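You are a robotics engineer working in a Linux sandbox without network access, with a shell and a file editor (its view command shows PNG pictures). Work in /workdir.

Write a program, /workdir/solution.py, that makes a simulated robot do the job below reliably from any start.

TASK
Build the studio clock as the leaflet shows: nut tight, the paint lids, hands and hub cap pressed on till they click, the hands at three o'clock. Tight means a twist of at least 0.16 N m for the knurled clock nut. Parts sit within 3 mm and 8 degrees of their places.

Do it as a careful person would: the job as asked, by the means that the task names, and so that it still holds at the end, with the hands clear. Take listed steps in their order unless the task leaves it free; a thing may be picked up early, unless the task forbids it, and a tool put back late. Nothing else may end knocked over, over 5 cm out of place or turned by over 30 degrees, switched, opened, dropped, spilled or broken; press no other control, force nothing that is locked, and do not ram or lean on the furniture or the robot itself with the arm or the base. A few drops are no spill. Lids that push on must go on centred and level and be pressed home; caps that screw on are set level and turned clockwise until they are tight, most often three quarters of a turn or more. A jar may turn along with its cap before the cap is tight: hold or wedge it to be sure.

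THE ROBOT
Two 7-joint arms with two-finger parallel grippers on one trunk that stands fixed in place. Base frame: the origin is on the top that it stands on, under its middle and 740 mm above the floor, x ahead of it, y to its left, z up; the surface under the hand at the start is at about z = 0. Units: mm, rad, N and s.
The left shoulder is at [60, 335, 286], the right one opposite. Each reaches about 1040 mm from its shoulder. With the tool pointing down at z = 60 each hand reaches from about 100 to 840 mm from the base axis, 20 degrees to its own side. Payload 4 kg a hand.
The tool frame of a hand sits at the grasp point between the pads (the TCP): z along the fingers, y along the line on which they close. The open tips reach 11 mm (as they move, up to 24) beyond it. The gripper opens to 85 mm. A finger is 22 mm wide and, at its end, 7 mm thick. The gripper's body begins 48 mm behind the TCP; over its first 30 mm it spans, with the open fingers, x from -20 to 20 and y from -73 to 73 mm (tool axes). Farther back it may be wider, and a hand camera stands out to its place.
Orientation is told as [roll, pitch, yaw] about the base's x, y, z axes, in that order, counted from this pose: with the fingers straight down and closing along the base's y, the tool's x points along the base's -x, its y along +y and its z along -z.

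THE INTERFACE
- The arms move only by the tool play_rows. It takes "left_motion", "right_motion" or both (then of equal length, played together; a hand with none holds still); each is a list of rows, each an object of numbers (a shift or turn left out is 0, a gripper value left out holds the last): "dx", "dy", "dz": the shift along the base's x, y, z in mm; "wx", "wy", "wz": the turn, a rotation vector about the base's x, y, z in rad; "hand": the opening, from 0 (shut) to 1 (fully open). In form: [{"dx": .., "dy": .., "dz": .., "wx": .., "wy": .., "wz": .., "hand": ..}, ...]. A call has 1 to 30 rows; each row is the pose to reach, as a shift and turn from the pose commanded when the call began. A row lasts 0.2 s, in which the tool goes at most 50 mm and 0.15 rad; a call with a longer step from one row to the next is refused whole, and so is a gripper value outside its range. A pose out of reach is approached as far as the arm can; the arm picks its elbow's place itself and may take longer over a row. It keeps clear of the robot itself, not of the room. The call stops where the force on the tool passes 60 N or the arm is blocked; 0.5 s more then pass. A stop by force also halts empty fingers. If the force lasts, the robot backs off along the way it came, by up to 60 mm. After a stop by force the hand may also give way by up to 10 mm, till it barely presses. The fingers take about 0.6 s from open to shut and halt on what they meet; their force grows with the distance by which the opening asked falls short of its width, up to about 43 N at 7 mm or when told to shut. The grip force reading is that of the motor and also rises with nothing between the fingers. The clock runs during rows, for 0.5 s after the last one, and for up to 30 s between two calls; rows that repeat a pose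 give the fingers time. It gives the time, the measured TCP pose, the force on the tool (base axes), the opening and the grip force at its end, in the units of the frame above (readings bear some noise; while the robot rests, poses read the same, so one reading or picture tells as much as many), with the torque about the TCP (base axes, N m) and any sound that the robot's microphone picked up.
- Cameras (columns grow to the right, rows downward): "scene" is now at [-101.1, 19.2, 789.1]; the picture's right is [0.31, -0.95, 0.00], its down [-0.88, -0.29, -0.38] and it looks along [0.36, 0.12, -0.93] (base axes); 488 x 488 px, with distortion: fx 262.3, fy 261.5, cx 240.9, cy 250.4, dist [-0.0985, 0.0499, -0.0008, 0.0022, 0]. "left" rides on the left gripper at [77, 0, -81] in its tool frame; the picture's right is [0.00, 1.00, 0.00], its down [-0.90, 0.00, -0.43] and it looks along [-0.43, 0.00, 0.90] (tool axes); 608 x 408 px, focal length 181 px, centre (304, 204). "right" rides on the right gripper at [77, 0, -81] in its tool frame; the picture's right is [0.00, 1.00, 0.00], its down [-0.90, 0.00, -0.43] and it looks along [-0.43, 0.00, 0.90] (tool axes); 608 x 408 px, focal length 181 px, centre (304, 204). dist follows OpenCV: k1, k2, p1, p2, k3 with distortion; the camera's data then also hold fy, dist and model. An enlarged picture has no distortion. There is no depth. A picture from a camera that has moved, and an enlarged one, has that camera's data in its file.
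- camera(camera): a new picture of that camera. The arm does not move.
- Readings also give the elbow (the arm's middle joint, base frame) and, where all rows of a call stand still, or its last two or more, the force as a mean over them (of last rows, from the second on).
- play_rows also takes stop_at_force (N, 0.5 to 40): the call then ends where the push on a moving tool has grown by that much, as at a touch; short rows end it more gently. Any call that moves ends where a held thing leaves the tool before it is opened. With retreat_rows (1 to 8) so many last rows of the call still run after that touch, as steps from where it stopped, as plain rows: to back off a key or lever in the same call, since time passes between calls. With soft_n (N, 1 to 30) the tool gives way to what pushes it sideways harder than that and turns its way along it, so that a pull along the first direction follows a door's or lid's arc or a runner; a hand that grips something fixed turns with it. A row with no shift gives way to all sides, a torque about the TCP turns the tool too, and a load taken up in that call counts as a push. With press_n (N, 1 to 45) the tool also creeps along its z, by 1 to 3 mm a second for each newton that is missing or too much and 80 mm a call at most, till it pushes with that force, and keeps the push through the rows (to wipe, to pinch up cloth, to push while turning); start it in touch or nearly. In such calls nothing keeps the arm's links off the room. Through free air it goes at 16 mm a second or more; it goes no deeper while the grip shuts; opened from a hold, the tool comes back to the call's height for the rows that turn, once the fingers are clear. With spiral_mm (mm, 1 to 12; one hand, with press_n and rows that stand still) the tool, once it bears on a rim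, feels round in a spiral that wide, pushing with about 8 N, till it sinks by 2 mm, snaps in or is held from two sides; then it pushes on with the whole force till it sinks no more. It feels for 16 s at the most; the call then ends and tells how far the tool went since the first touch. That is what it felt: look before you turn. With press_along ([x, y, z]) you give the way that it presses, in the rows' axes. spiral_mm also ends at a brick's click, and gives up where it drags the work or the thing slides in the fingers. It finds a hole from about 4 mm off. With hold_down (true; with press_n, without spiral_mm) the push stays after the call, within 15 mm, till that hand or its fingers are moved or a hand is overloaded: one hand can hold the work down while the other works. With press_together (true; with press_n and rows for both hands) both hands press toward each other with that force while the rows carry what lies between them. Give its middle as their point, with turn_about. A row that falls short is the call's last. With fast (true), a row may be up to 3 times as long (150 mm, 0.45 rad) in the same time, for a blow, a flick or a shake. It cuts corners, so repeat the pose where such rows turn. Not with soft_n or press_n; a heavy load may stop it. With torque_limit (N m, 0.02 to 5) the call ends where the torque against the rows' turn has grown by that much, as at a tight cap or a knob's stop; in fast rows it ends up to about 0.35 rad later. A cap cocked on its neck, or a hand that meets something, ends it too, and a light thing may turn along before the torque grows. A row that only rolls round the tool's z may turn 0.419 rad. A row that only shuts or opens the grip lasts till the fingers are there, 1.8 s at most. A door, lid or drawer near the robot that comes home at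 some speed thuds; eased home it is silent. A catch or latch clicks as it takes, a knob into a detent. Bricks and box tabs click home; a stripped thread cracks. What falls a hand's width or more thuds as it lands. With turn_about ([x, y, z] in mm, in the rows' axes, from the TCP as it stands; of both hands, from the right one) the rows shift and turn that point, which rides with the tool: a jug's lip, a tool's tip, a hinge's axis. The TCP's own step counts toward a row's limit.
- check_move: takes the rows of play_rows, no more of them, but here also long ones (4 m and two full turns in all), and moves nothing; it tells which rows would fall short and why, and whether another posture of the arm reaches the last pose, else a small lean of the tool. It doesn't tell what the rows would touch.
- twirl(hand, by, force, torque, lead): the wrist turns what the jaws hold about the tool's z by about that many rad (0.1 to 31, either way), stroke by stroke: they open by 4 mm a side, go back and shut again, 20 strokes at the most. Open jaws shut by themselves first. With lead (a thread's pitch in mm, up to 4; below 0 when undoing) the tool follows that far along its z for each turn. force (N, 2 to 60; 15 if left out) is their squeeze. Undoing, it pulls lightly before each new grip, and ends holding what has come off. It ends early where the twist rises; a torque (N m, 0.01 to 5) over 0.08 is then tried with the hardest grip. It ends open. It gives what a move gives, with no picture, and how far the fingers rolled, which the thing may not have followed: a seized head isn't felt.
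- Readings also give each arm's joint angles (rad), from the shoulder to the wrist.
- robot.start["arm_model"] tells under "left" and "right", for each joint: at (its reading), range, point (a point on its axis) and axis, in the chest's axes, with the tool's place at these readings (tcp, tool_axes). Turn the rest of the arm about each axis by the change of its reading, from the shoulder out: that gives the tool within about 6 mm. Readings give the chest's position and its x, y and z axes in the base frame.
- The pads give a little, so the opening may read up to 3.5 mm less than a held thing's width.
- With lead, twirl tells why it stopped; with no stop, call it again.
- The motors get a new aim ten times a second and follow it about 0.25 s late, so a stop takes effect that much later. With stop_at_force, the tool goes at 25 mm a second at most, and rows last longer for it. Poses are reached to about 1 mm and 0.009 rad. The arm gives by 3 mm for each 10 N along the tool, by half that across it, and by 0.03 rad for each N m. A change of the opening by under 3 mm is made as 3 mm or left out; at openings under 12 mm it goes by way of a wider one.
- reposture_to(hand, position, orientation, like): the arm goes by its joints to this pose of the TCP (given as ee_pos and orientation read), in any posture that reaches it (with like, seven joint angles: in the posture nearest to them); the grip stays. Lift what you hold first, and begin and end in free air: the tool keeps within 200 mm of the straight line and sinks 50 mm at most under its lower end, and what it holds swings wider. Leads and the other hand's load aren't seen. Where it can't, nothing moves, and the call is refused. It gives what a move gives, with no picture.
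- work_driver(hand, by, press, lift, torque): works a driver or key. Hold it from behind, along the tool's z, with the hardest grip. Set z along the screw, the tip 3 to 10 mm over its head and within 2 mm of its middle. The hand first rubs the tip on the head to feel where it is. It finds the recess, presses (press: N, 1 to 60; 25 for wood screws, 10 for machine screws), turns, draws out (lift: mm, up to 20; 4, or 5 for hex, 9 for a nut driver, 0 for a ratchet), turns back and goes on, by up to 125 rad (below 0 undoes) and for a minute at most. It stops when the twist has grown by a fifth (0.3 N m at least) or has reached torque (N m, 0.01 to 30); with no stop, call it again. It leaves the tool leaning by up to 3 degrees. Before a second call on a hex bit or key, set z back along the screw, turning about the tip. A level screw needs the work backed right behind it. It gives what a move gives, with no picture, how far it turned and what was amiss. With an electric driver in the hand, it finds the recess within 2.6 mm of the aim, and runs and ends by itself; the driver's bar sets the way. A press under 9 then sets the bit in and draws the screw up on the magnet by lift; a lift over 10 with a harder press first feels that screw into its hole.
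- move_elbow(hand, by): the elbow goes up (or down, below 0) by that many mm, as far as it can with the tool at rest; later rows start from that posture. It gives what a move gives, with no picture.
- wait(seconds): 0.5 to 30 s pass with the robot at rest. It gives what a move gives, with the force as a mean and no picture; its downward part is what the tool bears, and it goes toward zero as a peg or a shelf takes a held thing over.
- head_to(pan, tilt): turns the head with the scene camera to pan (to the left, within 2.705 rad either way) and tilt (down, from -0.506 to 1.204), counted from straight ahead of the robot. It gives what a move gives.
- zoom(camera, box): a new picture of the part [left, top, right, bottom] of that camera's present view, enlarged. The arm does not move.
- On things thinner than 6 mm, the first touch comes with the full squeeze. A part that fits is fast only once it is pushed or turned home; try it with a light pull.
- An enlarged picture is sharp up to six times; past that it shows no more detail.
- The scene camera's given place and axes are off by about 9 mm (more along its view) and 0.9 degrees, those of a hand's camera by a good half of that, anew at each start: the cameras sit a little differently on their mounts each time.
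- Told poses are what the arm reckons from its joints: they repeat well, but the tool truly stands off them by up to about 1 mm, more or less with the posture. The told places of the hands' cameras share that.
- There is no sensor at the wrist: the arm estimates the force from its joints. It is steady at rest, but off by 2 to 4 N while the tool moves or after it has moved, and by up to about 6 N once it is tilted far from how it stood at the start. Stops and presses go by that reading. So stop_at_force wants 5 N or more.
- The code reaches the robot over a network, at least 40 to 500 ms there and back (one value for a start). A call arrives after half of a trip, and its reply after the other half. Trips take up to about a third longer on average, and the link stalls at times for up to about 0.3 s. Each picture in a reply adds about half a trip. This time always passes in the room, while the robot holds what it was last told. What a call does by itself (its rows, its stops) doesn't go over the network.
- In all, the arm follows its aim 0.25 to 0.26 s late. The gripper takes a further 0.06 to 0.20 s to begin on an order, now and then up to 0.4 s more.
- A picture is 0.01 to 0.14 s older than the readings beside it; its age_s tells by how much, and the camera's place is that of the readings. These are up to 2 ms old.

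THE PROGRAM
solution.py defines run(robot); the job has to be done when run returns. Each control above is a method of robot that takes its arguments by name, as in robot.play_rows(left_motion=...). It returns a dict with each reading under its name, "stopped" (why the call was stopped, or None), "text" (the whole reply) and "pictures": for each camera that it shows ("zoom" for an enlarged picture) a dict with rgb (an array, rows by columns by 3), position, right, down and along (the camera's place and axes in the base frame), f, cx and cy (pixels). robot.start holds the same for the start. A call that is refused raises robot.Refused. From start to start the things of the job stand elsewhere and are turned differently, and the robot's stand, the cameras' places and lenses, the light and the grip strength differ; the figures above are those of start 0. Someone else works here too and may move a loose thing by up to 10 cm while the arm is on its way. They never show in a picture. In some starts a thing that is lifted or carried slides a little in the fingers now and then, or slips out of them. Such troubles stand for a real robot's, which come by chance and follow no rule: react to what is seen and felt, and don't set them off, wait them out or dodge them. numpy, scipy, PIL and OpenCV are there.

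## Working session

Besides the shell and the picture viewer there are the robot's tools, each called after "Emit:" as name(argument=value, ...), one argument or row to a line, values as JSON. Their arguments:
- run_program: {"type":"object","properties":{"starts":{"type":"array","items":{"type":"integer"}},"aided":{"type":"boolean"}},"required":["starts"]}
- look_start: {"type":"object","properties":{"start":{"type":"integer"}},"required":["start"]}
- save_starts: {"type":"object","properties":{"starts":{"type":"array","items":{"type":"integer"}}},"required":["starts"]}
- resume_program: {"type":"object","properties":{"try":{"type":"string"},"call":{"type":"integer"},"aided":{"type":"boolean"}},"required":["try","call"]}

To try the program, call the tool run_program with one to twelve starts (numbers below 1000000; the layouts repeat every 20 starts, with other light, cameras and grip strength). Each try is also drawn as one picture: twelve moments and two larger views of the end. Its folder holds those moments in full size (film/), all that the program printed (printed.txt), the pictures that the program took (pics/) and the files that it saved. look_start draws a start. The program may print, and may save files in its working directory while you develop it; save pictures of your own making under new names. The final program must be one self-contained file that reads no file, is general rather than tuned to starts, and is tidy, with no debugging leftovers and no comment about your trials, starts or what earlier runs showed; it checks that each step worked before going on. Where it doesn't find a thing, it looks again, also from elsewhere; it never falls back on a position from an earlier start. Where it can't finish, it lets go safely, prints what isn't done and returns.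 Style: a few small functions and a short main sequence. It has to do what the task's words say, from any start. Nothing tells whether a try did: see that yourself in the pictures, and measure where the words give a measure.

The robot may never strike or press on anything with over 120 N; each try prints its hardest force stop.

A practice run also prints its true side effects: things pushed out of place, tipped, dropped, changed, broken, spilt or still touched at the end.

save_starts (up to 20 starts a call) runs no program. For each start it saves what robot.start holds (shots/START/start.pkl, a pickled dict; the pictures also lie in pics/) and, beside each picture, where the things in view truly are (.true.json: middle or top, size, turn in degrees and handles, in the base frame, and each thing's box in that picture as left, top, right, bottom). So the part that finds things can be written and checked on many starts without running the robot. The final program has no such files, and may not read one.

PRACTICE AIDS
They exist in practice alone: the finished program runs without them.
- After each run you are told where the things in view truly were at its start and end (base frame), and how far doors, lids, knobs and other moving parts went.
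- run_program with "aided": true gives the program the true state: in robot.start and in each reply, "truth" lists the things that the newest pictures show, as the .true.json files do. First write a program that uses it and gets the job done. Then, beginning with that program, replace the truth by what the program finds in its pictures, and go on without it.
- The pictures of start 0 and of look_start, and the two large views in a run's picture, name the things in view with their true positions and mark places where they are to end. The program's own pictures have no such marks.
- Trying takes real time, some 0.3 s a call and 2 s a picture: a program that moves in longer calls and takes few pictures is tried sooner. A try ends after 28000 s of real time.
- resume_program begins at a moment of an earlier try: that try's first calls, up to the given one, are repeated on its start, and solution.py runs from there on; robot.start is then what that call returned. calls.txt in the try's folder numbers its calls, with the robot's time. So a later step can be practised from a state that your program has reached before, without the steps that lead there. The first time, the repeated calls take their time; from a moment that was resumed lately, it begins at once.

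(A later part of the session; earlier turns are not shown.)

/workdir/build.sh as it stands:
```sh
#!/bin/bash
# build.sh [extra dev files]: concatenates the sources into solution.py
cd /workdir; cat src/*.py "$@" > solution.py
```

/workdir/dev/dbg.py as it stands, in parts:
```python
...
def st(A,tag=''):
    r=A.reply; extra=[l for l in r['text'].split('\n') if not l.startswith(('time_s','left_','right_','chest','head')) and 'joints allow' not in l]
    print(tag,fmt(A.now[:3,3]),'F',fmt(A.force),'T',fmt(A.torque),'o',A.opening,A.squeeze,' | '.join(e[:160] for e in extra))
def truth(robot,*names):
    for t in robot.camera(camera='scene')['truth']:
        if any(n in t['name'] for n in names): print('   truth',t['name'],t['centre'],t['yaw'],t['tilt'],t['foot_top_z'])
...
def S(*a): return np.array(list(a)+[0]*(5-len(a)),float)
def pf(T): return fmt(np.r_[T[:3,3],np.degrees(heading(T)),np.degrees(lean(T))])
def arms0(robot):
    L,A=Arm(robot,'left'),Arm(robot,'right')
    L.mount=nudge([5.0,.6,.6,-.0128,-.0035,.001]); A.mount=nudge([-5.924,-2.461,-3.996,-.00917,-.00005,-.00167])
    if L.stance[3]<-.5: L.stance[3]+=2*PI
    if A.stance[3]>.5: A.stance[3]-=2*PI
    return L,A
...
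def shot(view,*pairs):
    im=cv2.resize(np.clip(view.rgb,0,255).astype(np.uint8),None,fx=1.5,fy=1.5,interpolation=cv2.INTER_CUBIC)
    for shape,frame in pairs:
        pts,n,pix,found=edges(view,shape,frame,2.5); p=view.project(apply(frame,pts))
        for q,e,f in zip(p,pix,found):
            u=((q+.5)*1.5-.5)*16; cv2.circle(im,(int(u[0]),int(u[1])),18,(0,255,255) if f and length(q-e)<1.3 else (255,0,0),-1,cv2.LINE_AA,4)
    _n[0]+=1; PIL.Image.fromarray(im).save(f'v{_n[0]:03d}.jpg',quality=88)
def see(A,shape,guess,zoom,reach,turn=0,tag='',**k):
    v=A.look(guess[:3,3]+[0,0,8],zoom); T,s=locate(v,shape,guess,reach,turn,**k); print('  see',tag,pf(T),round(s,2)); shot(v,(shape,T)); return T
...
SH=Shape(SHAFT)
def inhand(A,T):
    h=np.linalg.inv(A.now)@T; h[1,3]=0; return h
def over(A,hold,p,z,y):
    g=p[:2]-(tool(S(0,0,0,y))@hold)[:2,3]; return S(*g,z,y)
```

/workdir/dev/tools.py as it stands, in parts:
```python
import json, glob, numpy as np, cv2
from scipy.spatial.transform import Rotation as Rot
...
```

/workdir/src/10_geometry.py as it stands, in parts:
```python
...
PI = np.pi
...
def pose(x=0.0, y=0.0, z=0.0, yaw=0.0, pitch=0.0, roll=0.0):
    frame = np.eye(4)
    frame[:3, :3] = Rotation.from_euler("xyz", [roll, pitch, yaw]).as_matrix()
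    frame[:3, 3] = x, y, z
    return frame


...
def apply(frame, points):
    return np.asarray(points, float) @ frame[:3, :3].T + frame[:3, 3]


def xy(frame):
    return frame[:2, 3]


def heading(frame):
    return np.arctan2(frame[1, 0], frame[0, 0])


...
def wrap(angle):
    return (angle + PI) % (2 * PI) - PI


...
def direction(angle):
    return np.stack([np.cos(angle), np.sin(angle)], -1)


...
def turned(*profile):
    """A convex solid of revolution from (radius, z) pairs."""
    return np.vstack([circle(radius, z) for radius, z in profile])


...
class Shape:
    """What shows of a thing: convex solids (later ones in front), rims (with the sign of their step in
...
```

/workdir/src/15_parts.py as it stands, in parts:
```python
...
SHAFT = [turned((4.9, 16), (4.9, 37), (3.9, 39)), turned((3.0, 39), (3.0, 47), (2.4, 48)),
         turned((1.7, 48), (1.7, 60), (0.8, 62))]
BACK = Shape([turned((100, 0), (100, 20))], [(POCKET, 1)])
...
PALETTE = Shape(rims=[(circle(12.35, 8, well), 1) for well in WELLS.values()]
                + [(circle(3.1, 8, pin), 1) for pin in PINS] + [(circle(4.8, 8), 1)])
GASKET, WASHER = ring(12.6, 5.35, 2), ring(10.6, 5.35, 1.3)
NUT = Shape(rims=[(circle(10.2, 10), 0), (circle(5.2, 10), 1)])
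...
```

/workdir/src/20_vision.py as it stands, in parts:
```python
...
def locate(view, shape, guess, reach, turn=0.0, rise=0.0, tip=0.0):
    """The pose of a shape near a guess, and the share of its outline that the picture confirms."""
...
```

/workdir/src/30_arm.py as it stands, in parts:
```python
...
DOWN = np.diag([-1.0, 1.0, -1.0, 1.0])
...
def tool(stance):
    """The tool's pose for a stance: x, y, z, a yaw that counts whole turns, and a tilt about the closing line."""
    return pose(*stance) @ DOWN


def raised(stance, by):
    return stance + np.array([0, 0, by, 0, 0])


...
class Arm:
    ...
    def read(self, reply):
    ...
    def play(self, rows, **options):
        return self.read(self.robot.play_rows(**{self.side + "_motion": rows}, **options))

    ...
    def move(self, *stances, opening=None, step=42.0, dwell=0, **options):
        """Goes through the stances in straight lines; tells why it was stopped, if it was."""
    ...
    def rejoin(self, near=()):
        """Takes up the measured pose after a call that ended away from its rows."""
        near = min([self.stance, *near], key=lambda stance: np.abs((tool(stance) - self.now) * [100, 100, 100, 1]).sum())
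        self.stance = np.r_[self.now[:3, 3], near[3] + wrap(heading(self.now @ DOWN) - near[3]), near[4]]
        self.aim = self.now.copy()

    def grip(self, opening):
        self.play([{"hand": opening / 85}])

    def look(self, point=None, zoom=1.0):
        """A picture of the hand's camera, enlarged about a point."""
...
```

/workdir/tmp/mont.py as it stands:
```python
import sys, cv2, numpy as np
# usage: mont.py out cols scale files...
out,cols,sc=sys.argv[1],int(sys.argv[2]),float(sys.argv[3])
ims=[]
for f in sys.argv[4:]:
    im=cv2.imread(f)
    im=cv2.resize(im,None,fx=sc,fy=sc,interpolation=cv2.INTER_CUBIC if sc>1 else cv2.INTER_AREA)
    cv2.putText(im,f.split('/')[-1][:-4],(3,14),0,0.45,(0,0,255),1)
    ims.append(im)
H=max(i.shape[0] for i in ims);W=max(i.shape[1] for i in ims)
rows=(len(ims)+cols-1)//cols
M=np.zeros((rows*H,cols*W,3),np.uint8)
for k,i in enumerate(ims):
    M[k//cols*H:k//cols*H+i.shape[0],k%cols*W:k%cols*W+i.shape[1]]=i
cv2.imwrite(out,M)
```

View /workdir/tmp/a.png

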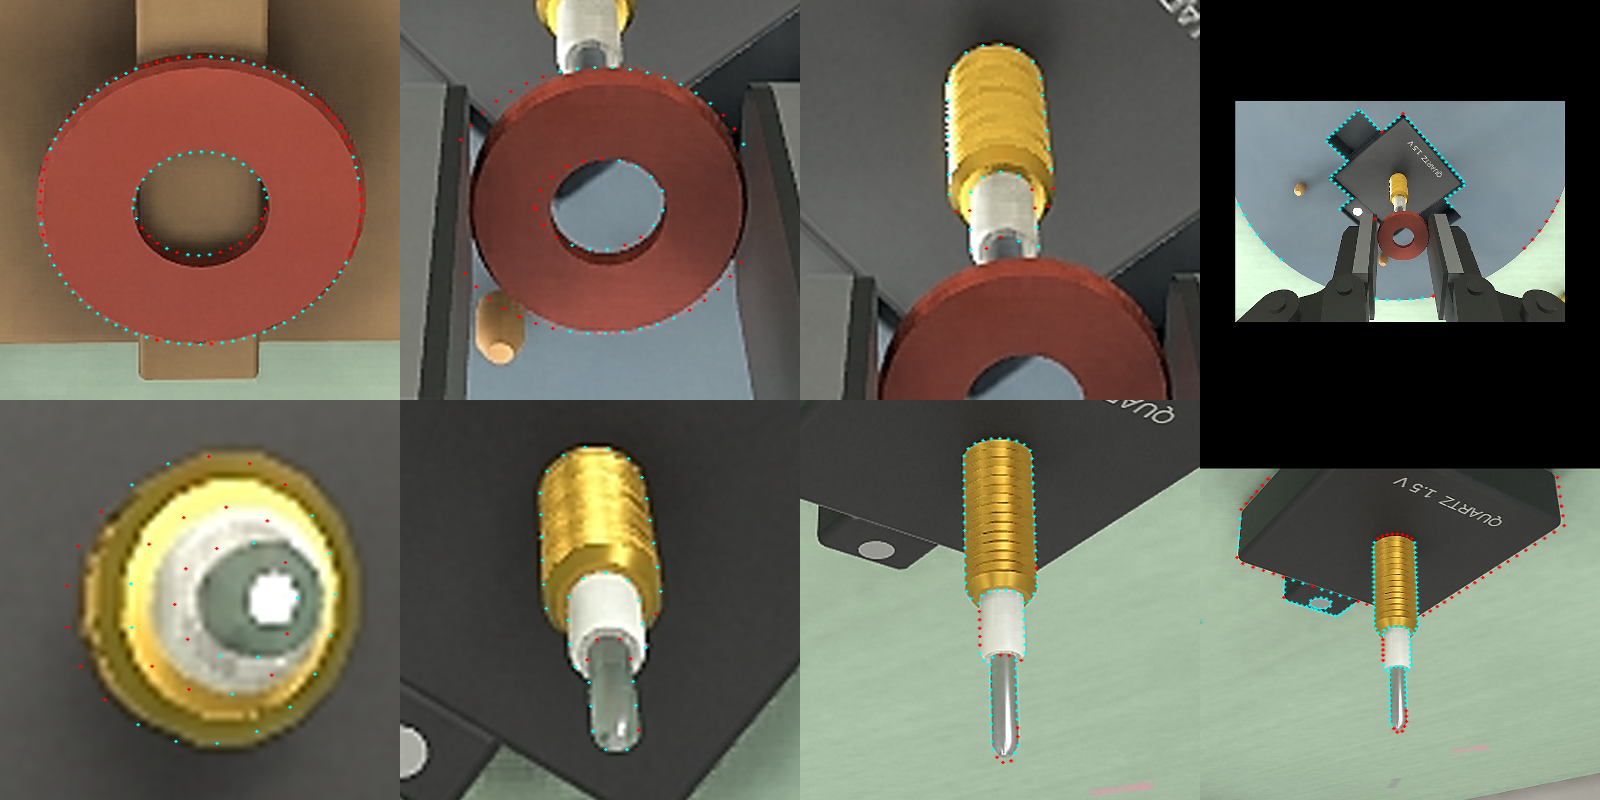

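```bash
cd /workdir; sed -i 's/^ims=\[\]/import os\nif os.path.exists(out): os.remove(out)\nims=[]/' tmp/mont.py; sed -i 's/^import json, glob, numpy as np, cv2/import json, glob, os, numpy as np, cv2\nif os.path.exists("tmp\/a.png"): os.remove("tmp\/a.png")/' dev/tools.py; python3 tmp/mont.py tmp/a.png 3 .8 runs/016_start0/pics/0{42,45,63,65,68,75}_zoom.png
```

```text
(no output)
```

View /workdir/tmp/a.png

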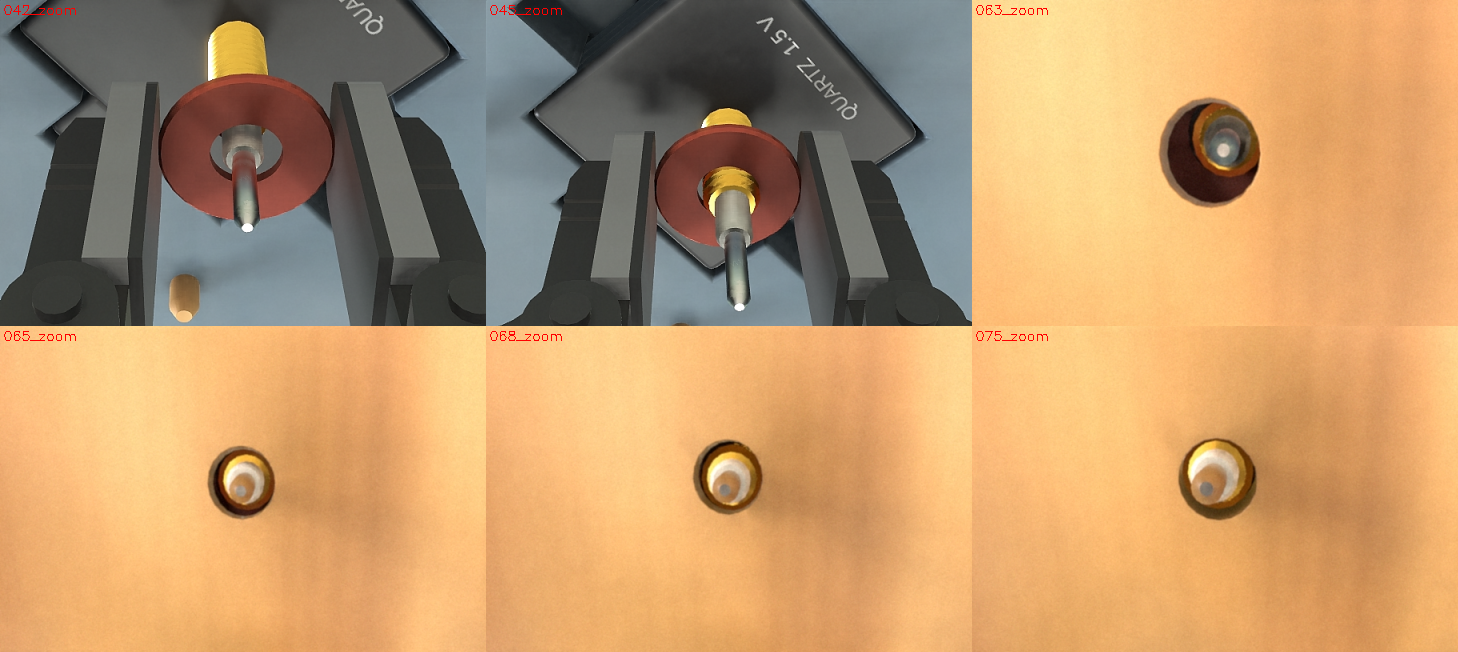

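```bash
cd /workdir; cat > dev/e11.py <<'E'
def run(robot):
    L,A=arms0(robot); y=A.stance[3]; p=np.array([268.8,181.1])
    for z in (64,62,60,58,56,54,51,48,45):
        s=A.move(S(*p,z,y),step=1,stop_at_force=25,dwell=3); st(A,z); truth(robot,'gasket')
    A.look(np.array([269,181,25.]),5)
    A.grip(36); A.move(raised(A.stance,60)); truth(robot,'gasket','movement','back'); A.look(np.array([269,181,25.]),5)
E
./build.sh dev/dbg.py dev/e11.py
```

```text
(no output)
```

Emit:
resume_program(
  try="016_start0",
  call=30,
  aided=true,
)

```text
start 0: the program ran to its end; ended at 80 s after 23 calls; force stops 0; side effects: none; picture: runs/017_start0/film.png
truly, at the start (base frame, mm): clock back middle [269.0, 181.0, 15.0], turned 96.0 degrees; clock movement middle [465.0, -249.0, 31.0], turned -164.0 degrees; rubber gasket middle [240.0, -10.0, 17.0], turned -90.0 degrees; wooden palette middle [317.0, 469.0, 34.0], turned 17.0 degrees; brass washer middle [290.0, -10.0, 17.0], turned -90.0 degrees; knurled clock nut middle [331.0, 14.0, 13.0], turned 11.0 degrees; yellow paint lid middle [146.0, 33.0, 11.0], turned -41.0 degrees; orange paint lid middle [179.0, -164.0, 11.0], turned 160.0 degrees; red paint lid middle [356.0, -208.0, 11.0], turned 40.0 degrees; pink paint lid middle [365.0, -90.0, 11.0], turned -104.0 degrees; purple paint lid middle [206.0, -248.0, 11.0], turned -165.0 degrees; blue paint lid middle [347.0, -157.0, 11.0], turned -76.0 degrees; teal paint lid middle [191.0, 27.0, 11.0], turned -101.0 degrees; green paint lid middle [416.0, -96.0, 11.0], turned -118.0 degrees; brown paint lid middle [217.0, -116.0, 11.0], turned -62.0 degrees; black paint lid middle [417.0, -161.0, 11.0], turned -83.0 degrees
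truly, at the end (base frame, mm): clock back middle [269.0, 181.0, 15.0], turned 42.0 degrees; clock movement middle [266.0, 185.0, 35.0], turned 41.0 degrees; rubber gasket middle [269.0, 181.0, 27.0], turned -90.0 degrees; wooden palette middle [317.0, 469.0, 34.0], turned 17.0 degrees; brass washer middle [290.0, -10.0, 17.0], turned -90.0 degrees; knurled clock nut middle [331.0, 14.0, 13.0], turned 11.0 degrees; yellow paint lid middle [146.0, 33.0, 11.0], turned -41.0 degrees; orange paint lid middle [179.0, -164.0, 11.0], turned 160.0 degrees; red paint lid middle [356.0, -208.0, 11.0], turned 40.0 degrees; pink paint lid middle [365.0, -90.0, 11.0], turned -104.0 degrees; purple paint lid middle [206.0, -248.0, 11.0], turned -165.0 degrees; blue paint lid middle [347.0, -157.0, 11.0], turned -76.0 degrees; teal paint lid middle [191.0, 27.0, 11.0], turned -101.0 degrees; green paint lid middle [416.0, -96.0, 11.0], turned -118.0 degrees; brown paint lid middle [217.0, -116.0, 11.0], turned -62.0 degrees; black paint lid middle [417.0, -161.0, 11.0], turned -83.0 degrees
64 [268.  180.9  64.3] F [0.1 0.3 3.1] T [-0.05 -0.08 -0.03] o 26.9 21.5 
   truth rubber gasket [268.0, 181.0, 46.0] -90.0 0 [45.0, 47.0]
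62 [268.8 181.3  62. ] F [-1.7 -2.2  3.6] T [ 0.13 -0.32  0.08] o 26.9 21.5 
   truth rubber gasket [269.0, 181.0, 44.0] -90.0 0 [43.0, 45.0]
60 [268.5 181.6  61.5] F [-1.9 -2.4  5.8] T [ 0.06 -0.27  0.08] o 26.9 21.3 
   truth rubber gasket [269.0, 181.0, 43.0] -90.0 0 [42.0, 44.0]
58 [268.8 181.7  60.7] F [-2.4 -1.6  7.1] T [-0.04 -0.3   0.14] o 26.9 21.8 
   truth rubber gasket [269.0, 182.0, 42.0] -90.0 0 [41.0, 43.0]
56 [269.1 182.   57.6] F [-1.6 -2.2 10.1] T [-0.1  -0.24  0.22] o 26.9 21.3 
   truth rubber gasket [269.0, 182.0, 39.0] -90.0 0 [38.0, 40.0]
54 [269.  181.9  54.8] F [-0.6 -0.1  9.9] T [ 0.02 -0.02  0.  ] o 26.9 21.0 
   truth rubber gasket [269.0, 182.0, 36.0] -90.0 0 [35.0, 37.0]
51 [269.  181.8  51.9] F [-1.1  0.4 10.8] T [ 0.12 -0.34 -0.14] o 26.9 21.6 
   truth rubber gasket [269.0, 182.0, 33.0] -90.0 0 [32.0, 35.0]
48 [268.9 181.6  47.9] F [-0.3  0.   9.2] T [-0.17 -0.14  0.08] o 26.9 21.4 
   truth rubber gasket [269.0, 182.0, 30.0] -90.0 0 [28.0, 31.0]
45 [268.8 181.5  44.9] F [ 0.4  0.3 10.3] T [-0.1   0.08  0.11] o 26.9 21.0 
   truth rubber gasket [269.0, 181.0, 27.0] -90.0 0 [25.0, 28.0]
   truth clock back [269.0, 181.0, 15.0] 42.0 0 [0.0, 30.0]
   truth clock movement [266.0, 185.0, 35.0] 41.0 0 [4.0, 66.0]
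   truth rubber gasket [269.0, 181.0, 27.0] -90.0 0 [25.0, 28.0]
```

```bash
cd /workdir
cat > dev/e12.py <<'E'
def run(robot):
    L,A=arms0(robot); y=A.stance[3]; p=np.array([268.9,181.3])
    A.move(S(*p,56,y),opening=14,dwell=2); print(A.move(S(*p,40,y),step=2,stop_at_force=22)); st(A,'pushed'); truth(robot,'gasket')
    A.move(S(*p,130,y),opening=30); A.move(S(350,-100,250,-1.5))
    y2=np.radians(41)+PI; g=p+69.3*direction(y2)
    L.move(S(*g,200,y2),S(*p,110,y2),dwell=2)
    v=L.look(np.array([269,181,20.]),2); B,s=locate(v,BACK,pose(269,181,0,.72),5,.1); print('back',pf(B),s)
    M,s=locate(v,SH,pose(269,181,4),4); print('mov',pf(M),s); shot(v,(SH,M),(BACK,B))
    P=pose(350.4,479,30,.298); y=.298+PI
    g=apply(P,[-69.3,0,0])
    L.move(S(*g[:2],130,y),S(*g[:2],62,y),opening=73,dwell=2); P=see(L,PALETTE,P,1,2,.02,'palette',rise=3)
    L.move(S(*g[:2],49.5,y),step=3,stop_at_force=8,dwell=2); st(L,'in'); L.grip(0); st(L,'grip'); hold=np.linalg.inv(L.now)@P
    L.move(S(*g[:2],130,y),dwell=2)
    T=B@pose(z=70)@np.linalg.inv(hold); y2=y+wrap(heading(T@DOWN)-y)
    L.move(S(*xy(T),130,y2),S(*xy(T),92,y2),dwell=3); st(L,'over'); P=see(L,PALETTE,L.now@hold,1,3,.03,'held',rise=3,tip=.05); print(pf(L.now@hold))
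    hold=np.linalg.inv(L.now)@P; T=B@pose(z=70)@np.linalg.inv(hold); y2=y+wrap(heading(T@DOWN)-y)
    for z in (70,58,52,46,42,38):
        s=L.move(S(*xy(T),z,y2),step=3,stop_at_force=12,dwell=2); st(L,'pal'); truth(robot,'palette')
    L.look(M[:3,3]+[0,0,40],4)
    L.grip(73); L.move(raised(L.stance,80)); truth(robot,'palette','gasket','back','movement'); see(L,PALETTE,B@pose(z=22),2,3,.03,'placed',rise=3,tip=.05)
E
./build.sh dev/dbg.py dev/e12.py; tail -5 runs/017_start0/calls.txt
```

```text
49 75.4 s zoom
50 77.2 s play_rows
51 78.4 s play_rows
52 78.7 s camera
53 79.2 s zoom
```

Emit:
resume_program(
  try="017_start0",
  call=53,
  aided=true,
)

```text
start 0: the program ran to its end; ended at 131 s after 32 calls; force stops 0; side effects: none; picture: runs/018_start0/film.png
truly, at the start (base frame, mm): clock back middle [269.0, 181.0, 15.0], turned 96.0 degrees; clock movement middle [465.0, -249.0, 31.0], turned -164.0 degrees; rubber gasket middle [240.0, -10.0, 17.0], turned -90.0 degrees; wooden palette middle [317.0, 469.0, 34.0], turned 17.0 degrees; brass washer middle [290.0, -10.0, 17.0], turned -90.0 degrees; knurled clock nut middle [331.0, 14.0, 13.0], turned 11.0 degrees; yellow paint lid middle [146.0, 33.0, 11.0], turned -41.0 degrees; orange paint lid middle [179.0, -164.0, 11.0], turned 160.0 degrees; red paint lid middle [356.0, -208.0, 11.0], turned 40.0 degrees; pink paint lid middle [365.0, -90.0, 11.0], turned -104.0 degrees; purple paint lid middle [206.0, -248.0, 11.0], turned -165.0 degrees; blue paint lid middle [347.0, -157.0, 11.0], turned -76.0 degrees; teal paint lid middle [191.0, 27.0, 11.0], turned -101.0 degrees; green paint lid middle [416.0, -96.0, 11.0], turned -118.0 degrees; brown paint lid middle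 [217.0, -116.0, 11.0], turned -62.0 degrees; black paint lid middle [417.0, -161.0, 11.0], turned -83.0 degrees
truly, at the end (base frame, mm): clock back middle [269.0, 181.0, 15.0], turned 42.0 degrees; clock movement middle [265.0, 185.0, 35.0], turned 42.0 degrees; rubber gasket middle [269.0, 182.0, 21.0], turned -89.0 degrees; wooden palette middle [242.0, 157.0, 26.0], turned 41.0 degrees; brass washer middle [290.0, -10.0, 17.0], turned -90.0 degrees; knurled clock nut middle [331.0, 14.0, 13.0], turned 11.0 degrees; yellow paint lid middle [146.0, 33.0, 11.0], turned -41.0 degrees; orange paint lid middle [179.0, -164.0, 11.0], turned 160.0 degrees; red paint lid middle [356.0, -208.0, 11.0], turned 40.0 degrees; pink paint lid middle [365.0, -90.0, 11.0], turned -104.0 degrees; purple paint lid middle [206.0, -248.0, 11.0], turned -165.0 degrees; blue paint lid middle [347.0, -157.0, 11.0], turned -76.0 degrees; teal paint lid middle [191.0, 27.0, 11.0], turned -101.0 degrees; green paint lid middle [416.0, -96.0, 11.0], turned -118.0 degrees; brown paint lid middle [217.0, -116.0, 11.0], turned -62.0 degrees; black paint lid middle [417.0, -161.0, 11.0], turned -83.0 degrees
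None
pushed [269.1 182.2  45.9] F [-0.8 -3.  11.8] T [ 0.16  0.06 -0.08] o 13.6 0.0 
   truth rubber gasket [269.0, 182.0, 21.0] -90.0 0 [20.0, 22.0]
back [268.58 180.09   0.    41.61   0.  ] 0.7548387096774194
mov [268.77 180.35   4.     0.     0.  ] 0.6428571428571429
  see palette [351.74 479.3   30.11  17.01   0.  ] 1.0
in [284.1 459.4  49.2] F [-0.8 -1.1  0. ] T [ 0.12 -0.19 -0.04] o 73.1 0.1 
grip [284.6 459.4  50.8] F [0.3 0.3 2.2] T [-0.1  -0.07  0.24] o 66.0 41.6 
over [215.7 134.9  91.8] F [-1.4 -0.1 -1.7] T [-0.13 -0.05 -0.01] o 66.0 41.5 
  see held [267.53 180.76  70.48  41.8    0.48] 1.0
[268.45 180.71  70.55  41.48   0.46]
pal [216.5 134.2  70.1] F [ 0.7  0.  -2.3] T [-0.19  0.22  0.11] o 66.0 41.8 
   truth wooden palette [241.0, 157.0, 53.0] 42.0 0 [49.0, 58.0]
pal [216.1 134.4  58.1] F [ 0.3  0.2 -2.2] T [-0.18  0.08  0.34] o 66.0 41.6 
   truth wooden palette [241.0, 157.0, 41.0] 42.0 0 [37.0, 46.0]
pal [216.4 134.3  51.8] F [-1.1 -0.9 -1.5] T [ 0.07 -0.07  0.22] o 66.0 41.2 
   truth wooden palette [241.0, 157.0, 35.0] 42.0 0 [30.0, 40.0]
pal [217.1 134.5  45.9] F [ 0.2  0.3 -2. ] T [-0.24 -0.09  0.01] o 66.0 41.8 
   truth wooden palette [242.0, 157.0, 29.0] 42.0 0 [25.0, 34.0]
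pal [216.5 134.3  42.6] F [0.3 0.6 0.6] T [0.   0.07 0.04] o 66.0 41.6 
   truth wooden palette [242.0, 157.0, 26.0] 41.0 0 [21.0, 30.0]
pal [216.7 134.2  42.7] F [ 1.  -0.8 -1.6] T [0.23 0.13 0.2 ] o 66.0 41.5 stopped in row 4 (left hand): the force on the tool changed by as much as was asked; the commanded pose now lies on the row's line, as far along as the tool got
   truth wooden palette [242.0, 157.0, 26.0] 41.0 0 [21.0, 30.0]
   truth clock back [269.0, 181.0, 15.0] 42.0 0 [0.0, 30.0]
   truth clock movement [265.0, 185.0, 35.0] 42.0 0 [4.0, 66.0]
   truth rubber gasket [269.0, 182.0, 21.0] -89.0 0 [20.0, 22.0]
   truth wooden palette [242.0, 157.0, 26.0] 41.0 0 [21.0, 30.0]
  see placed [268.49 179.48  21.68  41.5    0.12] 0.96
```

```bash
cd /workdir
cat > dev/e13.py <<'E'
def run(robot):
    L,A=arms0(robot); L.stance[3]=wrap(L.stance[3]-3)+3; L.move(S(330,480,250,2.5)); y=-PI
    A.move(S(290,-10,130,y),S(290,-10,68,y),opening=40,dwell=2)
    G=see(A,WASHER,pose(290,-10,16),6,6,tag='washer')
    A.move(S(*xy(G),36.5,y),dwell=3,step=15); st(A,'down'); A.grip(18); st(A,'grip')
    hold=inhand(A,G); C=pose(269,181,0,np.radians(41.5))
    A.move(S(*xy(G),130,y),S(269,181,130,y),S(269,181,92,y),dwell=3)
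    v=A.look(np.array([269,181,45.]),2); H=A.now@hold
    H2,s=locate(v,WASHER,H,2); print('held',pf(H),pf(H2),s)
    v.blockers.append(apply(H,WASHER.solids[0]))
    P,s=locate(v,PALETTE,C@pose(z=22),4,.05,rise=2); print('pal',pf(P),s)
    SH2=Shape([turned((4.9,26),(4.9,37),(3.9,39))]+SHAFT[1:])
    M,s=locate(v,SH2,pose(269,181,4),3); print('mov',pf(M),s); shot(v,(SH2,M),(PALETTE,P))
    A.move(over(A,hold,xy(M),68,y),step=10,dwell=2); st(A,'pin')
    print(A.move(over(A,hold,xy(M),54.5,y),step=3,stop_at_force=10)); st(A,'low'); A.look(np.array([269,181,30.]),5); truth(robot,'washer')
    A.grip(32); A.move(raised(A.stance,80)); truth(robot,'washer')
    A.move(S(331,14,130,y),S(331,14,66,y),opening=40,dwell=2)
    G=see(A,NUT,pose(331,14,8),6,6,tag='nut')
    A.move(S(*xy(G),33.5,y),dwell=3,step=15); st(A,'down'); A.grip(0); st(A,'grip'); hold=inhand(A,G)
    A.move(S(*xy(G),130,y),S(269,181,130,y),S(269,181,97,y),dwell=3)
    v=A.look(np.array([269,181,45.]),4); H=A.now@hold
    H2,s=locate(v,NUT,H,2); print('held',pf(H),pf(H2),s); shot(v,(NUT,H2))
    A.move(over(A,hold,xy(M),74,y),step=10,dwell=2); st(A,'pin')
    for z in (70,68,66,64,62,60):
        s=A.move(over(A,hold,xy(M),z,y),step=1,stop_at_force=12,dwell=2); st(A,'low'); truth(robot,'nut')
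        if s: break
    A.look(np.array([269,181,40.]),5)
E
./build.sh dev/dbg.py dev/e13.py; tail -1 runs/018_start0/calls.txt
```

```text
85 130.7 s zoom
```

Emit:
resume_program(
  try="018_start0",
  call=85,
  aided=true,
)

```text
start 0: the program ran to its end; ended at 182 s after 34 calls; force stops 0; side effects: clock nut is still touched; picture: runs/019_start0/film.png
truly, at the start (base frame, mm): clock back middle [269.0, 181.0, 15.0], turned 96.0 degrees; clock movement middle [465.0, -249.0, 31.0], turned -164.0 degrees; rubber gasket middle [240.0, -10.0, 17.0], turned -90.0 degrees; wooden palette middle [317.0, 469.0, 34.0], turned 17.0 degrees; brass washer middle [290.0, -10.0, 17.0], turned -90.0 degrees; knurled clock nut middle [331.0, 14.0, 13.0], turned 11.0 degrees; yellow paint lid middle [146.0, 33.0, 11.0], turned -41.0 degrees; orange paint lid middle [179.0, -164.0, 11.0], turned 160.0 degrees; red paint lid middle [356.0, -208.0, 11.0], turned 40.0 degrees; pink paint lid middle [365.0, -90.0, 11.0], turned -104.0 degrees; purple paint lid middle [206.0, -248.0, 11.0], turned -165.0 degrees; blue paint lid middle [347.0, -157.0, 11.0], turned -76.0 degrees; teal paint lid middle [191.0, 27.0, 11.0], turned -101.0 degrees; green paint lid middle [416.0, -96.0, 11.0], turned -118.0 degrees; brown paint lid middle [217.0, -116.0, 11.0], turned -62.0 degrees; black paint lid middle [417.0, -161.0, 11.0], turned -83.0 degrees
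truly, at the end (base frame, mm): clock back middle [269.0, 181.0, 15.0], turned 42.0 degrees; clock movement middle [265.0, 185.0, 35.0], turned 42.0 degrees; wooden palette middle [242.0, 157.0, 26.0], turned 41.0 degrees; brass washer middle [269.0, 181.0, 31.0], turned -90.0 degrees; knurled clock nut middle [269.0, 181.0, 42.0], turned 11.0 degrees; yellow paint lid middle [146.0, 33.0, 11.0], turned -41.0 degrees; orange paint lid middle [179.0, -164.0, 11.0], turned 160.0 degrees; red paint lid middle [356.0, -208.0, 11.0], turned 40.0 degrees; pink paint lid middle [365.0, -90.0, 11.0], turned -104.0 degrees; purple paint lid middle [206.0, -248.0, 11.0], turned -165.0 degrees; blue paint lid middle [347.0, -157.0, 11.0], turned -76.0 degrees; teal paint lid middle [191.0, 27.0, 11.0], turned -101.0 degrees; green paint lid middle [416.0, -96.0, 11.0], turned -118.0 degrees; brown paint lid middle [217.0, -116.0, 11.0], turned -62.0 degrees; black paint lid middle [417.0, -161.0, 11.0], turned -83.0 degrees; grey paint lid middle [322.0, -256.0, 11.0], turned -161.0 degrees
  see washer [289.58 -10.28  16.     0.     0.  ] 0.73
down [289.6 -10.4  36.8] F [-0.3 -1.   3.2] T [ 0.08  0.02 -0.02] o 40.5 0.0 
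grip [289.6 -10.4  36.8] F [-0.1 -1.   3.2] T [ 0.09  0.02 -0.02] o 22.4 20.9 
held [268.98 181.06  71.2   -0.01   0.  ] [269.18 180.66  71.2   -0.01   0.  ] 0.9142857142857143
pal [268.52 180.43  21.27  41.63   0.  ] 0.9722222222222222
mov [268.67 181.15   4.     0.     0.  ] 0.48
pin [268.3 181.   67.5] F [ 0.4 -0.1  3.5] T [-0.01  0.12  0.02] o 22.4 21.1 
None
low [268.7 181.2  54.2] F [ 0.8 -0.5  2.2] T [0.1  0.21 0.03] o 22.4 20.7 
   truth brass washer [269.0, 181.0, 34.0] -90.0 0 [33.0, 35.0]
   truth brass washer [269.0, 181.0, 31.0] -90.0 0 [30.0, 32.0]
  see nut [330.89  13.87   8.     0.     0.  ] 0.98
down [330.5  14.   33.8] F [ 0.5 -2.   3.1] T [0.27 0.21 0.07] o 40.5 0.0 
grip [330.5  14.   33.9] F [ 0.7 -1.8  3.2] T [0.23 0.22 0.07] o 22.1 42.8 
held [269.79 181.05  71.3   -0.05   0.  ] [269.93 180.82  71.3   -0.05   0.  ] 1.0
pin [269. 181.  74.] F [-1.5 -1.3  3. ] T [ 0.04 -0.15  0.07] o 22.1 42.6 
low [268.1 180.9  70.2] F [-0.2 -0.4  2.3] T [ 0.1  -0.03  0.04] o 22.1 43.0 
   truth knurled clock nut [269.0, 181.0, 49.0] 11.0 0 [44.0, 54.0]
low [268.3 180.9  67.8] F [ 0.1 -0.6  2.8] T [0.13 0.14 0.23] o 22.1 42.9 
   truth knurled clock nut [269.0, 181.0, 47.0] 11.0 0 [42.0, 52.0]
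low [268.2 181.3  66.4] F [-0.6 -0.5  2.2] T [ 0.05 -0.04  0.09] o 22.1 42.6 
   truth knurled clock nut [269.0, 181.0, 46.0] 11.0 0 [41.0, 51.0]
low [268.1 181.1  63.2] F [-0.5 -0.2  1.6] T [ 0.12 -0.18  0.09] o 22.1 43.3 
   truth knurled clock nut [269.0, 181.0, 43.0] 11.0 0 [38.0, 48.0]
low [268.2 181.4  63.2] F [-0.2 -0.9  5.6] T [0.13 0.04 0.07] o 22.1 42.8 
   truth knurled clock nut [269.0, 181.0, 42.0] 11.0 0 [37.0, 47.0]
low [268.2 181.6  63.2] F [-0.6 -2.   9.3] T [0.09 0.06 0.08] o 22.1 43.0 
   truth knurled clock nut [269.0, 181.0, 42.0] 11.0 0 [37.0, 47.0]
```

```bash
cd /workdir; cat > dev/e14.py <<'E'
def run(robot):
    L,A=arms0(robot)
    for k in range(6):
        r=A.read(robot.twirl(hand='right',by=6.3,force=25,torque=.25,lead=1.5)); st(A,'twirl'); print('   ',np.degrees(heading(A.now@DOWN)),r['time_s'],r['stopped'],[k for k in r if not k.startswith(('left','right'))]); truth(robot,'nut','palette')
        if k==0: print([l for l in r['text'].split('\n') if not l.startswith(('time_s','left_','right_','chest','head','truth'))][:4])
E
sed -i 's/e\[:160\]/e[:300]/' dev/dbg.py; ./build.sh dev/dbg.py dev/e14.py; tail -1 runs/019_start0/calls.txt
```

```text
119 181.3 s zoom
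```

Emit:
resume_program(
  try="019_start0",
  call=119,
  aided=true,
)

```text
start 0: the program ran to its end; ended at 370 s after 12 calls; force stops 0; side effects: none; picture: runs/020_start0/film.png
truly, at the start (base frame, mm): clock back middle [269.0, 181.0, 15.0], turned 96.0 degrees; clock movement middle [465.0, -249.0, 31.0], turned -164.0 degrees; rubber gasket middle [240.0, -10.0, 17.0], turned -90.0 degrees; wooden palette middle [317.0, 469.0, 34.0], turned 17.0 degrees; brass washer middle [290.0, -10.0, 17.0], turned -90.0 degrees; knurled clock nut middle [331.0, 14.0, 13.0], turned 11.0 degrees; yellow paint lid middle [146.0, 33.0, 11.0], turned -41.0 degrees; orange paint lid middle [179.0, -164.0, 11.0], turned 160.0 degrees; red paint lid middle [356.0, -208.0, 11.0], turned 40.0 degrees; pink paint lid middle [365.0, -90.0, 11.0], turned -104.0 degrees; purple paint lid middle [206.0, -248.0, 11.0], turned -165.0 degrees; blue paint lid middle [347.0, -157.0, 11.0], turned -76.0 degrees; teal paint lid middle [191.0, 27.0, 11.0], turned -101.0 degrees; green paint lid middle [416.0, -96.0, 11.0], turned -118.0 degrees; brown paint lid middle [217.0, -116.0, 11.0], turned -62.0 degrees; black paint lid middle [417.0, -161.0, 11.0], turned -83.0 degrees
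truly, at the end (base frame, mm): clock back middle [269.0, 181.0, 15.0], turned 42.0 degrees; clock movement middle [266.0, 185.0, 35.0], turned 40.0 degrees; wooden palette middle [242.0, 157.0, 26.0], turned 42.0 degrees; brass washer middle [270.0, 181.0, 31.0], turned -91.0 degrees; knurled clock nut middle [269.0, 181.0, 38.0], turned 78.0 degrees; yellow paint lid middle [146.0, 33.0, 11.0], turned -41.0 degrees; orange paint lid middle [179.0, -164.0, 11.0], turned 160.0 degrees; red paint lid middle [356.0, -208.0, 11.0], turned 40.0 degrees; pink paint lid middle [365.0, -90.0, 11.0], turned -104.0 degrees; purple paint lid middle [206.0, -248.0, 11.0], turned -165.0 degrees; blue paint lid middle [347.0, -157.0, 11.0], turned -76.0 degrees; teal paint lid middle [191.0, 27.0, 11.0], turned -101.0 degrees; green paint lid middle [416.0, -96.0, 11.0], turned -118.0 degrees; brown paint lid middle [217.0, -116.0, 11.0], turned -62.0 degrees; black paint lid middle [417.0, -161.0, 11.0], turned -83.0 degrees; grey paint lid middle [322.0, -256.0, 11.0], turned -161.0 degrees
 0.42 -0.33  0.04] o 32.6 0.0 fingers rolled: 6.301 | strokes: 4
    178.87742363984302 213.4 None ['stopped', 'text', 'time_s', 'chest position', 'chest axes', 'head pan, tilt', 'fingers rolled', 'strokes', 'truth', 'pictures']
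   truth wooden palette [241.0, 157.0, 26.0] 41.0 0 [21.0, 31.0]
   truth knurled clock nut [268.0, 181.0, 42.0] 21.0 0 [36.0, 47.0]
['fingers rolled: 6.301', 'strokes: 4']
twirl [269.1 180.9  62.4] F [-0.4  1.2  1.9] T [-0.24 -0.03  0.  ] o 32.0 0.0 fingers rolled: 6.301 | strokes: 4
    177.73150804958135 245.8 None ['stopped', 'text', 'time_s', 'chest position', 'chest axes', 'head pan, tilt', 'fingers rolled', 'strokes', 'truth', 'pictures']
   truth wooden palette [242.0, 157.0, 26.0] 42.0 0 [21.0, 31.0]
   truth knurled clock nut [269.0, 181.0, 40.0] 20.0 0 [35.0, 46.0]
twirl [270.1 181.2  62.3] F [-0.6 -0.7  1. ] T [0.32 0.12 0.02] o 32.0 0.1 fingers rolled: 6.301 | strokes: 4
    176.47100090029355 278.2 None ['stopped', 'text', 'time_s', 'chest position', 'chest axes', 'head pan, tilt', 'fingers rolled', 'strokes', 'truth', 'pictures']
   truth wooden palette [242.0, 157.0, 26.0] 41.0 0 [21.0, 31.0]
   truth knurled clock nut [269.0, 181.0, 39.0] 20.0 0 [34.0, 45.0]
twirl [269.8 181.5  62.4] F [-0.2 -1.2  1.5] T [0.13 0.02 0.08] o 32.0 0.0 fingers rolled: 6.301 | strokes: 4
    175.8980431051627 311.2 None ['stopped', 'text', 'time_s', 'chest position', 'chest axes', 'head pan, tilt', 'fingers rolled', 'strokes', 'truth', 'pictures']
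   truth wooden palette [242.0, 157.0, 26.0] 42.0 0 [21.0, 30.0]
   truth knurled clock nut [269.0, 182.0, 38.0] 19.0 0 [33.0, 44.0]
twirl [271.4 183.1  67.8] F [-0.1  0.1  0.7] T [ 0.04 -0.07 -0.03] o 6.1 41.6 fingers rolled: 5.236 | strokes: 3 | stopped: the grip shut on nothing
    -123.98806686631015 346.0 the grip shut on nothing ['stopped', 'text', 'time_s', 'chest position', 'chest axes', 'head pan, tilt', 'fingers rolled', 'strokes', 'truth', 'pictures']
   truth wooden palette [242.0, 157.0, 26.0] 42.0 0 [21.0, 31.0]
   truth knurled clock nut [269.0, 181.0, 38.0] 78.0 0 [33.0, 43.0]
twirl [269.6 180.8  67.9] F [-1.3 -0.8  2. ] T [ 0.07 -0.26  0.07] o 12.9 0.0 fingers rolled: 6.283 | strokes: 3
    56.0925681433076 369.6 None ['stopped', 'text', 'time_s', 'chest position', 'chest axes', 'head pan, tilt', 'fingers rolled', 'strokes', 'truth', 'pictures']
   truth wooden palette [242.0, 157.0, 26.0] 42.0 0 [21.0, 31.0]
   truth knurled clock nut [269.0, 181.0, 38.0] 78.0 0 [33.0, 43.0]
```

```bash
cd /workdir
cat > dev/e15.py <<'E'
def roll(A,by,**k):
    n=int(abs(by)/.4)+1; rows=[{'wz':by*(i+1)/n} for i in range(n)]
    r=A.play(rows,**k); A.stance[3]+=by; 
    if r['stopped']: A.rejoin([A.stance-S(0,0,0,by*i/n) for i in range(n+1)])
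    else: A.aim=tool(A.stance)
    return r['stopped']
def run(robot):
    L,A=arms0(robot); p=np.array([268.6,181.2])
    A.move(S(*p,63.2,A.stance[3])); roll(A,-.8); A.grip(29); A.move(S(*p,57.5,A.stance[3]),dwell=1)
    for k in range(9):
        roll(A,.6-A.stance[3]); A.grip(19); s=roll(A,-4.5,torque_limit=.3); st(A,f'{k} yaw {A.stance[3]:.2f} t {A.reply["time_s"]}'); truth(robot,'nut','back'); A.grip(29)
        if s: break
    roll(A,.6-A.stance[3]); A.grip(0); st(A,'gripped')
    for k in range(8):
        roll(A,-.1); A.read(robot.wait(seconds=.5)); st(A,f'{A.stance[3]:.2f}'); truth(robot,'nut','back')
E
./build.sh dev/dbg.py dev/e15.py
```

```text
(no output)
```

Emit:
resume_program(
  try="019_start0",
  call=119,
  aided=true,
)

```text
start 0: the program ran to its end; ended at 308 s after 70 calls; force stops 0; side effects: clock washer is still touched; clock nut is still touched; picture: runs/021_start0/film.png
truly, at the start (base frame, mm): clock back middle [269.0, 181.0, 15.0], turned 96.0 degrees; clock movement middle [465.0, -249.0, 31.0], turned -164.0 degrees; rubber gasket middle [240.0, -10.0, 17.0], turned -90.0 degrees; wooden palette middle [317.0, 469.0, 34.0], turned 17.0 degrees; brass washer middle [290.0, -10.0, 17.0], turned -90.0 degrees; knurled clock nut middle [331.0, 14.0, 13.0], turned 11.0 degrees; yellow paint lid middle [146.0, 33.0, 11.0], turned -41.0 degrees; orange paint lid middle [179.0, -164.0, 11.0], turned 160.0 degrees; red paint lid middle [356.0, -208.0, 11.0], turned 40.0 degrees; pink paint lid middle [365.0, -90.0, 11.0], turned -104.0 degrees; purple paint lid middle [206.0, -248.0, 11.0], turned -165.0 degrees; blue paint lid middle [347.0, -157.0, 11.0], turned -76.0 degrees; teal paint lid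 middle [191.0, 27.0, 11.0], turned -101.0 degrees; green paint lid middle [416.0, -96.0, 11.0], turned -118.0 degrees; brown paint lid middle [217.0, -116.0, 11.0], turned -62.0 degrees; black paint lid middle [417.0, -161.0, 11.0], turned -83.0 degrees
truly, at the end (base frame, mm): clock back middle [269.0, 181.0, 15.0], turned 42.0 degrees; clock movement middle [265.0, 185.0, 35.0], turned 41.0 degrees; wooden palette middle [241.0, 157.0, 26.0], turned 41.0 degrees; brass washer middle [268.0, 181.0, 31.0], turned -19.0 degrees; knurled clock nut middle [268.0, 181.0, 37.0], turned 146.0 degrees; yellow paint lid middle [146.0, 33.0, 11.0], turned -41.0 degrees; orange paint lid middle [179.0, -164.0, 11.0], turned 160.0 degrees; red paint lid middle [356.0, -208.0, 11.0], turned 40.0 degrees; pink paint lid middle [365.0, -90.0, 11.0], turned -104.0 degrees; purple paint lid middle [206.0, -248.0, 11.0], turned -165.0 degrees; blue paint lid middle [347.0, -157.0, 11.0], turned -76.0 degrees; teal paint lid middle [191.0, 27.0, 11.0], turned -101.0 degrees; green paint lid middle [416.0, -96.0, 11.0], turned -118.0 degrees; brown paint lid middle [217.0, -116.0, 11.0], turned -62.0 degrees; black paint lid middle [417.0, -161.0, 11.0], turned -83.0 degrees; grey paint lid middle [322.0, -256.0, 11.0], turned -161.0 degrees
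68.5 181.3  54.6] F [ 0.7 -0.8  3.6] T [ 0.14 -0.11  0.02] o 20.7 17.1 
   truth clock back [269.0, 181.0, 15.0] 42.0 0 [0.0, 30.0]
   truth knurled clock nut [268.0, 181.0, 38.0] 160.0 0 [33.0, 43.0]
6 yaw -3.90 t 271.9 [268.1 181.4  55.3] F [-0.4 -2.3  3.4] T [ 0.18 -0.21  0.09] o 20.7 17.8 
   truth clock back [269.0, 181.0, 15.0] 42.0 0 [0.0, 30.0]
   truth knurled clock nut [268.0, 181.0, 37.0] -111.0 0 [32.0, 42.0]
7 yaw -0.14 t 281.0 [268.1 181.3  54.9] F [-0.3 -2.   3.9] T [ 0.34 -0.2   0.03] o 20.7 17.7 stopped in row 3 (right hand): the torque grew by the amount asked; the commanded pose is now the measured one
   truth clock back [269.0, 181.0, 15.0] 42.0 0 [0.0, 30.0]
   truth knurled clock nut [268.0, 181.0, 37.0] -166.0 0 [32.0, 42.0]
gripped [268.9 181.4  54.6] F [-1.1 -0.1  3. ] T [ 0.17 -0.22 -0.03] o 20.7 42.7 
0.50 [268.8 181.2  54.8] F [-0.4  0.5  1.3] T [-0.08 -0.01  0.1 ] o 20.7 42.5 
   truth clock back [269.0, 181.0, 15.0] 42.0 0 [0.0, 30.0]
   truth knurled clock nut [268.0, 181.0, 37.0] -173.0 0 [32.0, 42.0]
0.40 [268.8 181.1  54.9] F [0.1 0.6 0.9] T [ 0.21 -0.41  0.05] o 20.7 42.4 
   truth clock back [269.0, 181.0, 15.0] 42.0 0 [0.0, 30.0]
   truth knurled clock nut [268.0, 181.0, 37.0] -179.0 0 [32.0, 42.0]
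0.30 [268.9 181.2  54.9] F [ 0.4 -0.7  2.3] T [0.12 0.08 0.19] o 20.7 42.5 
   truth clock back [269.0, 181.0, 15.0] 42.0 0 [0.0, 30.0]
   truth knurled clock nut [268.0, 181.0, 37.0] 175.0 0 [32.0, 42.0]
0.20 [268.9 181.2  54.9] F [-1.   0.3  1.1] T [-0.17 -0.02 -0.12] o 20.7 42.5 
   truth clock back [269.0, 181.0, 15.0] 42.0 0 [0.0, 30.0]
   truth knurled clock nut [268.0, 181.0, 37.0] 169.0 0 [32.0, 42.0]
0.10 [269.  181.2  54.8] F [-0.1  1.   3.3] T [ 0.01 -0.02  0.05] o 20.7 42.7 
   truth clock back [269.0, 181.0, 15.0] 42.0 0 [0.0, 30.0]
   truth knurled clock nut [268.0, 181.0, 37.0] 164.0 0 [32.0, 42.0]
0.00 [268.7 181.1  54.9] F [ 1.9 -0.8  1.1] T [ 0.14 -0.09  0.13] o 20.7 42.3 
   truth clock back [269.0, 181.0, 15.0] 42.0 0 [0.0, 30.0]
   truth knurled clock nut [268.0, 181.0, 37.0] 158.0 0 [32.0, 42.0]
-0.10 [268.7 181.1  54.9] F [-3.1 -0.1  2.1] T [ 0.2  -0.52 -0.02] o 20.7 42.4 
   truth clock back [269.0, 181.0, 15.0] 42.0 0 [0.0, 30.0]
   truth knurled clock nut [268.0, 181.0, 37.0] 152.0 0 [32.0, 42.0]
-0.20 [268.8 181.1  54.9] F [-0.4 -0.3  1.8] T [0.04 0.07 0.17] o 20.7 43.2 
   truth clock back [269.0, 181.0, 15.0] 42.0 0 [0.0, 30.0]
   truth knurled clock nut [268.0, 181.0, 37.0] 146.0 0 [32.0, 42.0]
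```

```bash
cd /workdir; head -20 runs/021_start0/printed.txt | cut -c1-150 | grep -v back; tail -30 runs/021_start0/calls.txt | tr '\n' ';'
```

```text
0 yaw -3.90 t 196.9 [269.5 180.2  55.4] F [ 1.3 -0.9  4.3] T [-0.04  0.1   0.01] o 20.7 18.6 
   truth knurled clock nut [268.0, 181.0, 42.0] 69.0 0 [37.0, 47.0]
1 yaw -3.90 t 209.5 [268.7 180.9  55.2] F [-0.2 -1.2  3.8] T [ 0.2  -0.18 -0.01] o 20.7 16.9 
   truth knurled clock nut [268.0, 181.0, 41.0] 159.0 0 [36.0, 46.0]
2 yaw -3.90 t 221.8 [268.4 181.3  55.1] F [-1.5 -1.1  4.2] T [ 0.03 -0.07  0.11] o 21.1 17.2 
   truth knurled clock nut [268.0, 181.0, 40.0] -110.0 0 [35.0, 45.0]
3 yaw -3.90 t 233.7 [268.6 181.5  55. ] F [-0.9 -2.2  2.5] T [ 0.25 -0.06 -0.14] o 20.7 16.7 
   truth knurled clock nut [269.0, 181.0, 39.0] -20.0 0 [34.0, 44.0]
4 yaw -3.90 t 245.5 [268.8 181.3  55. ] F [-0.2 -1.1  2.1] T [ 0.1   0.02 -0.04] o 21.1 17.0 
   truth knurled clock nut [269.0, 181.0, 39.0] 70.0 0 [34.0, 44.0]
5 yaw -3.90 t 259.7 [268.5 181.3  54.6] F [ 0.7 -0.8  3.6] T [ 0.14 -0.11  0.02] o 20.7 17.1 
   truth knurled clock nut [268.0, 181.0, 38.0] 160.0 0 [33.0, 43.0]
6 yaw -3.90 t 271.9 [268.1 181.4  55.3] F [-0.4 -2.3  3.4] T [ 0.18 -0.21  0.09] o 20.7 17.8 
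160 279.4 s play_rows;161 281.0 s play_rows;162 281.4 s camera;163 282.9 s play_rows;164 284.3 s play_rows;165 285.5 s play_rows;166 286.5 s play_rows;167 287.8 s wait;168 288.2 s camera;169 289.5 s play_rows;170 290.8 s wait;171 291.2 s camera;172 292.4 s play_rows;173 293.7 s wait;174 294.0 s camera;175 295.2 s play_rows;176 296.5 s wait;177 296.8 s camera;178 298.0 s play_rows;179 299.3 s wait;180 299.7 s camera;181 300.9 s play_rows;182 302.2 s wait;183 302.5 s camera;184 303.7 s play_rows;185 305.0 s wait;186 305.4 s camera;187 306.6 s play_rows;188 307.9 s wait;189 308.2 s camera;
```

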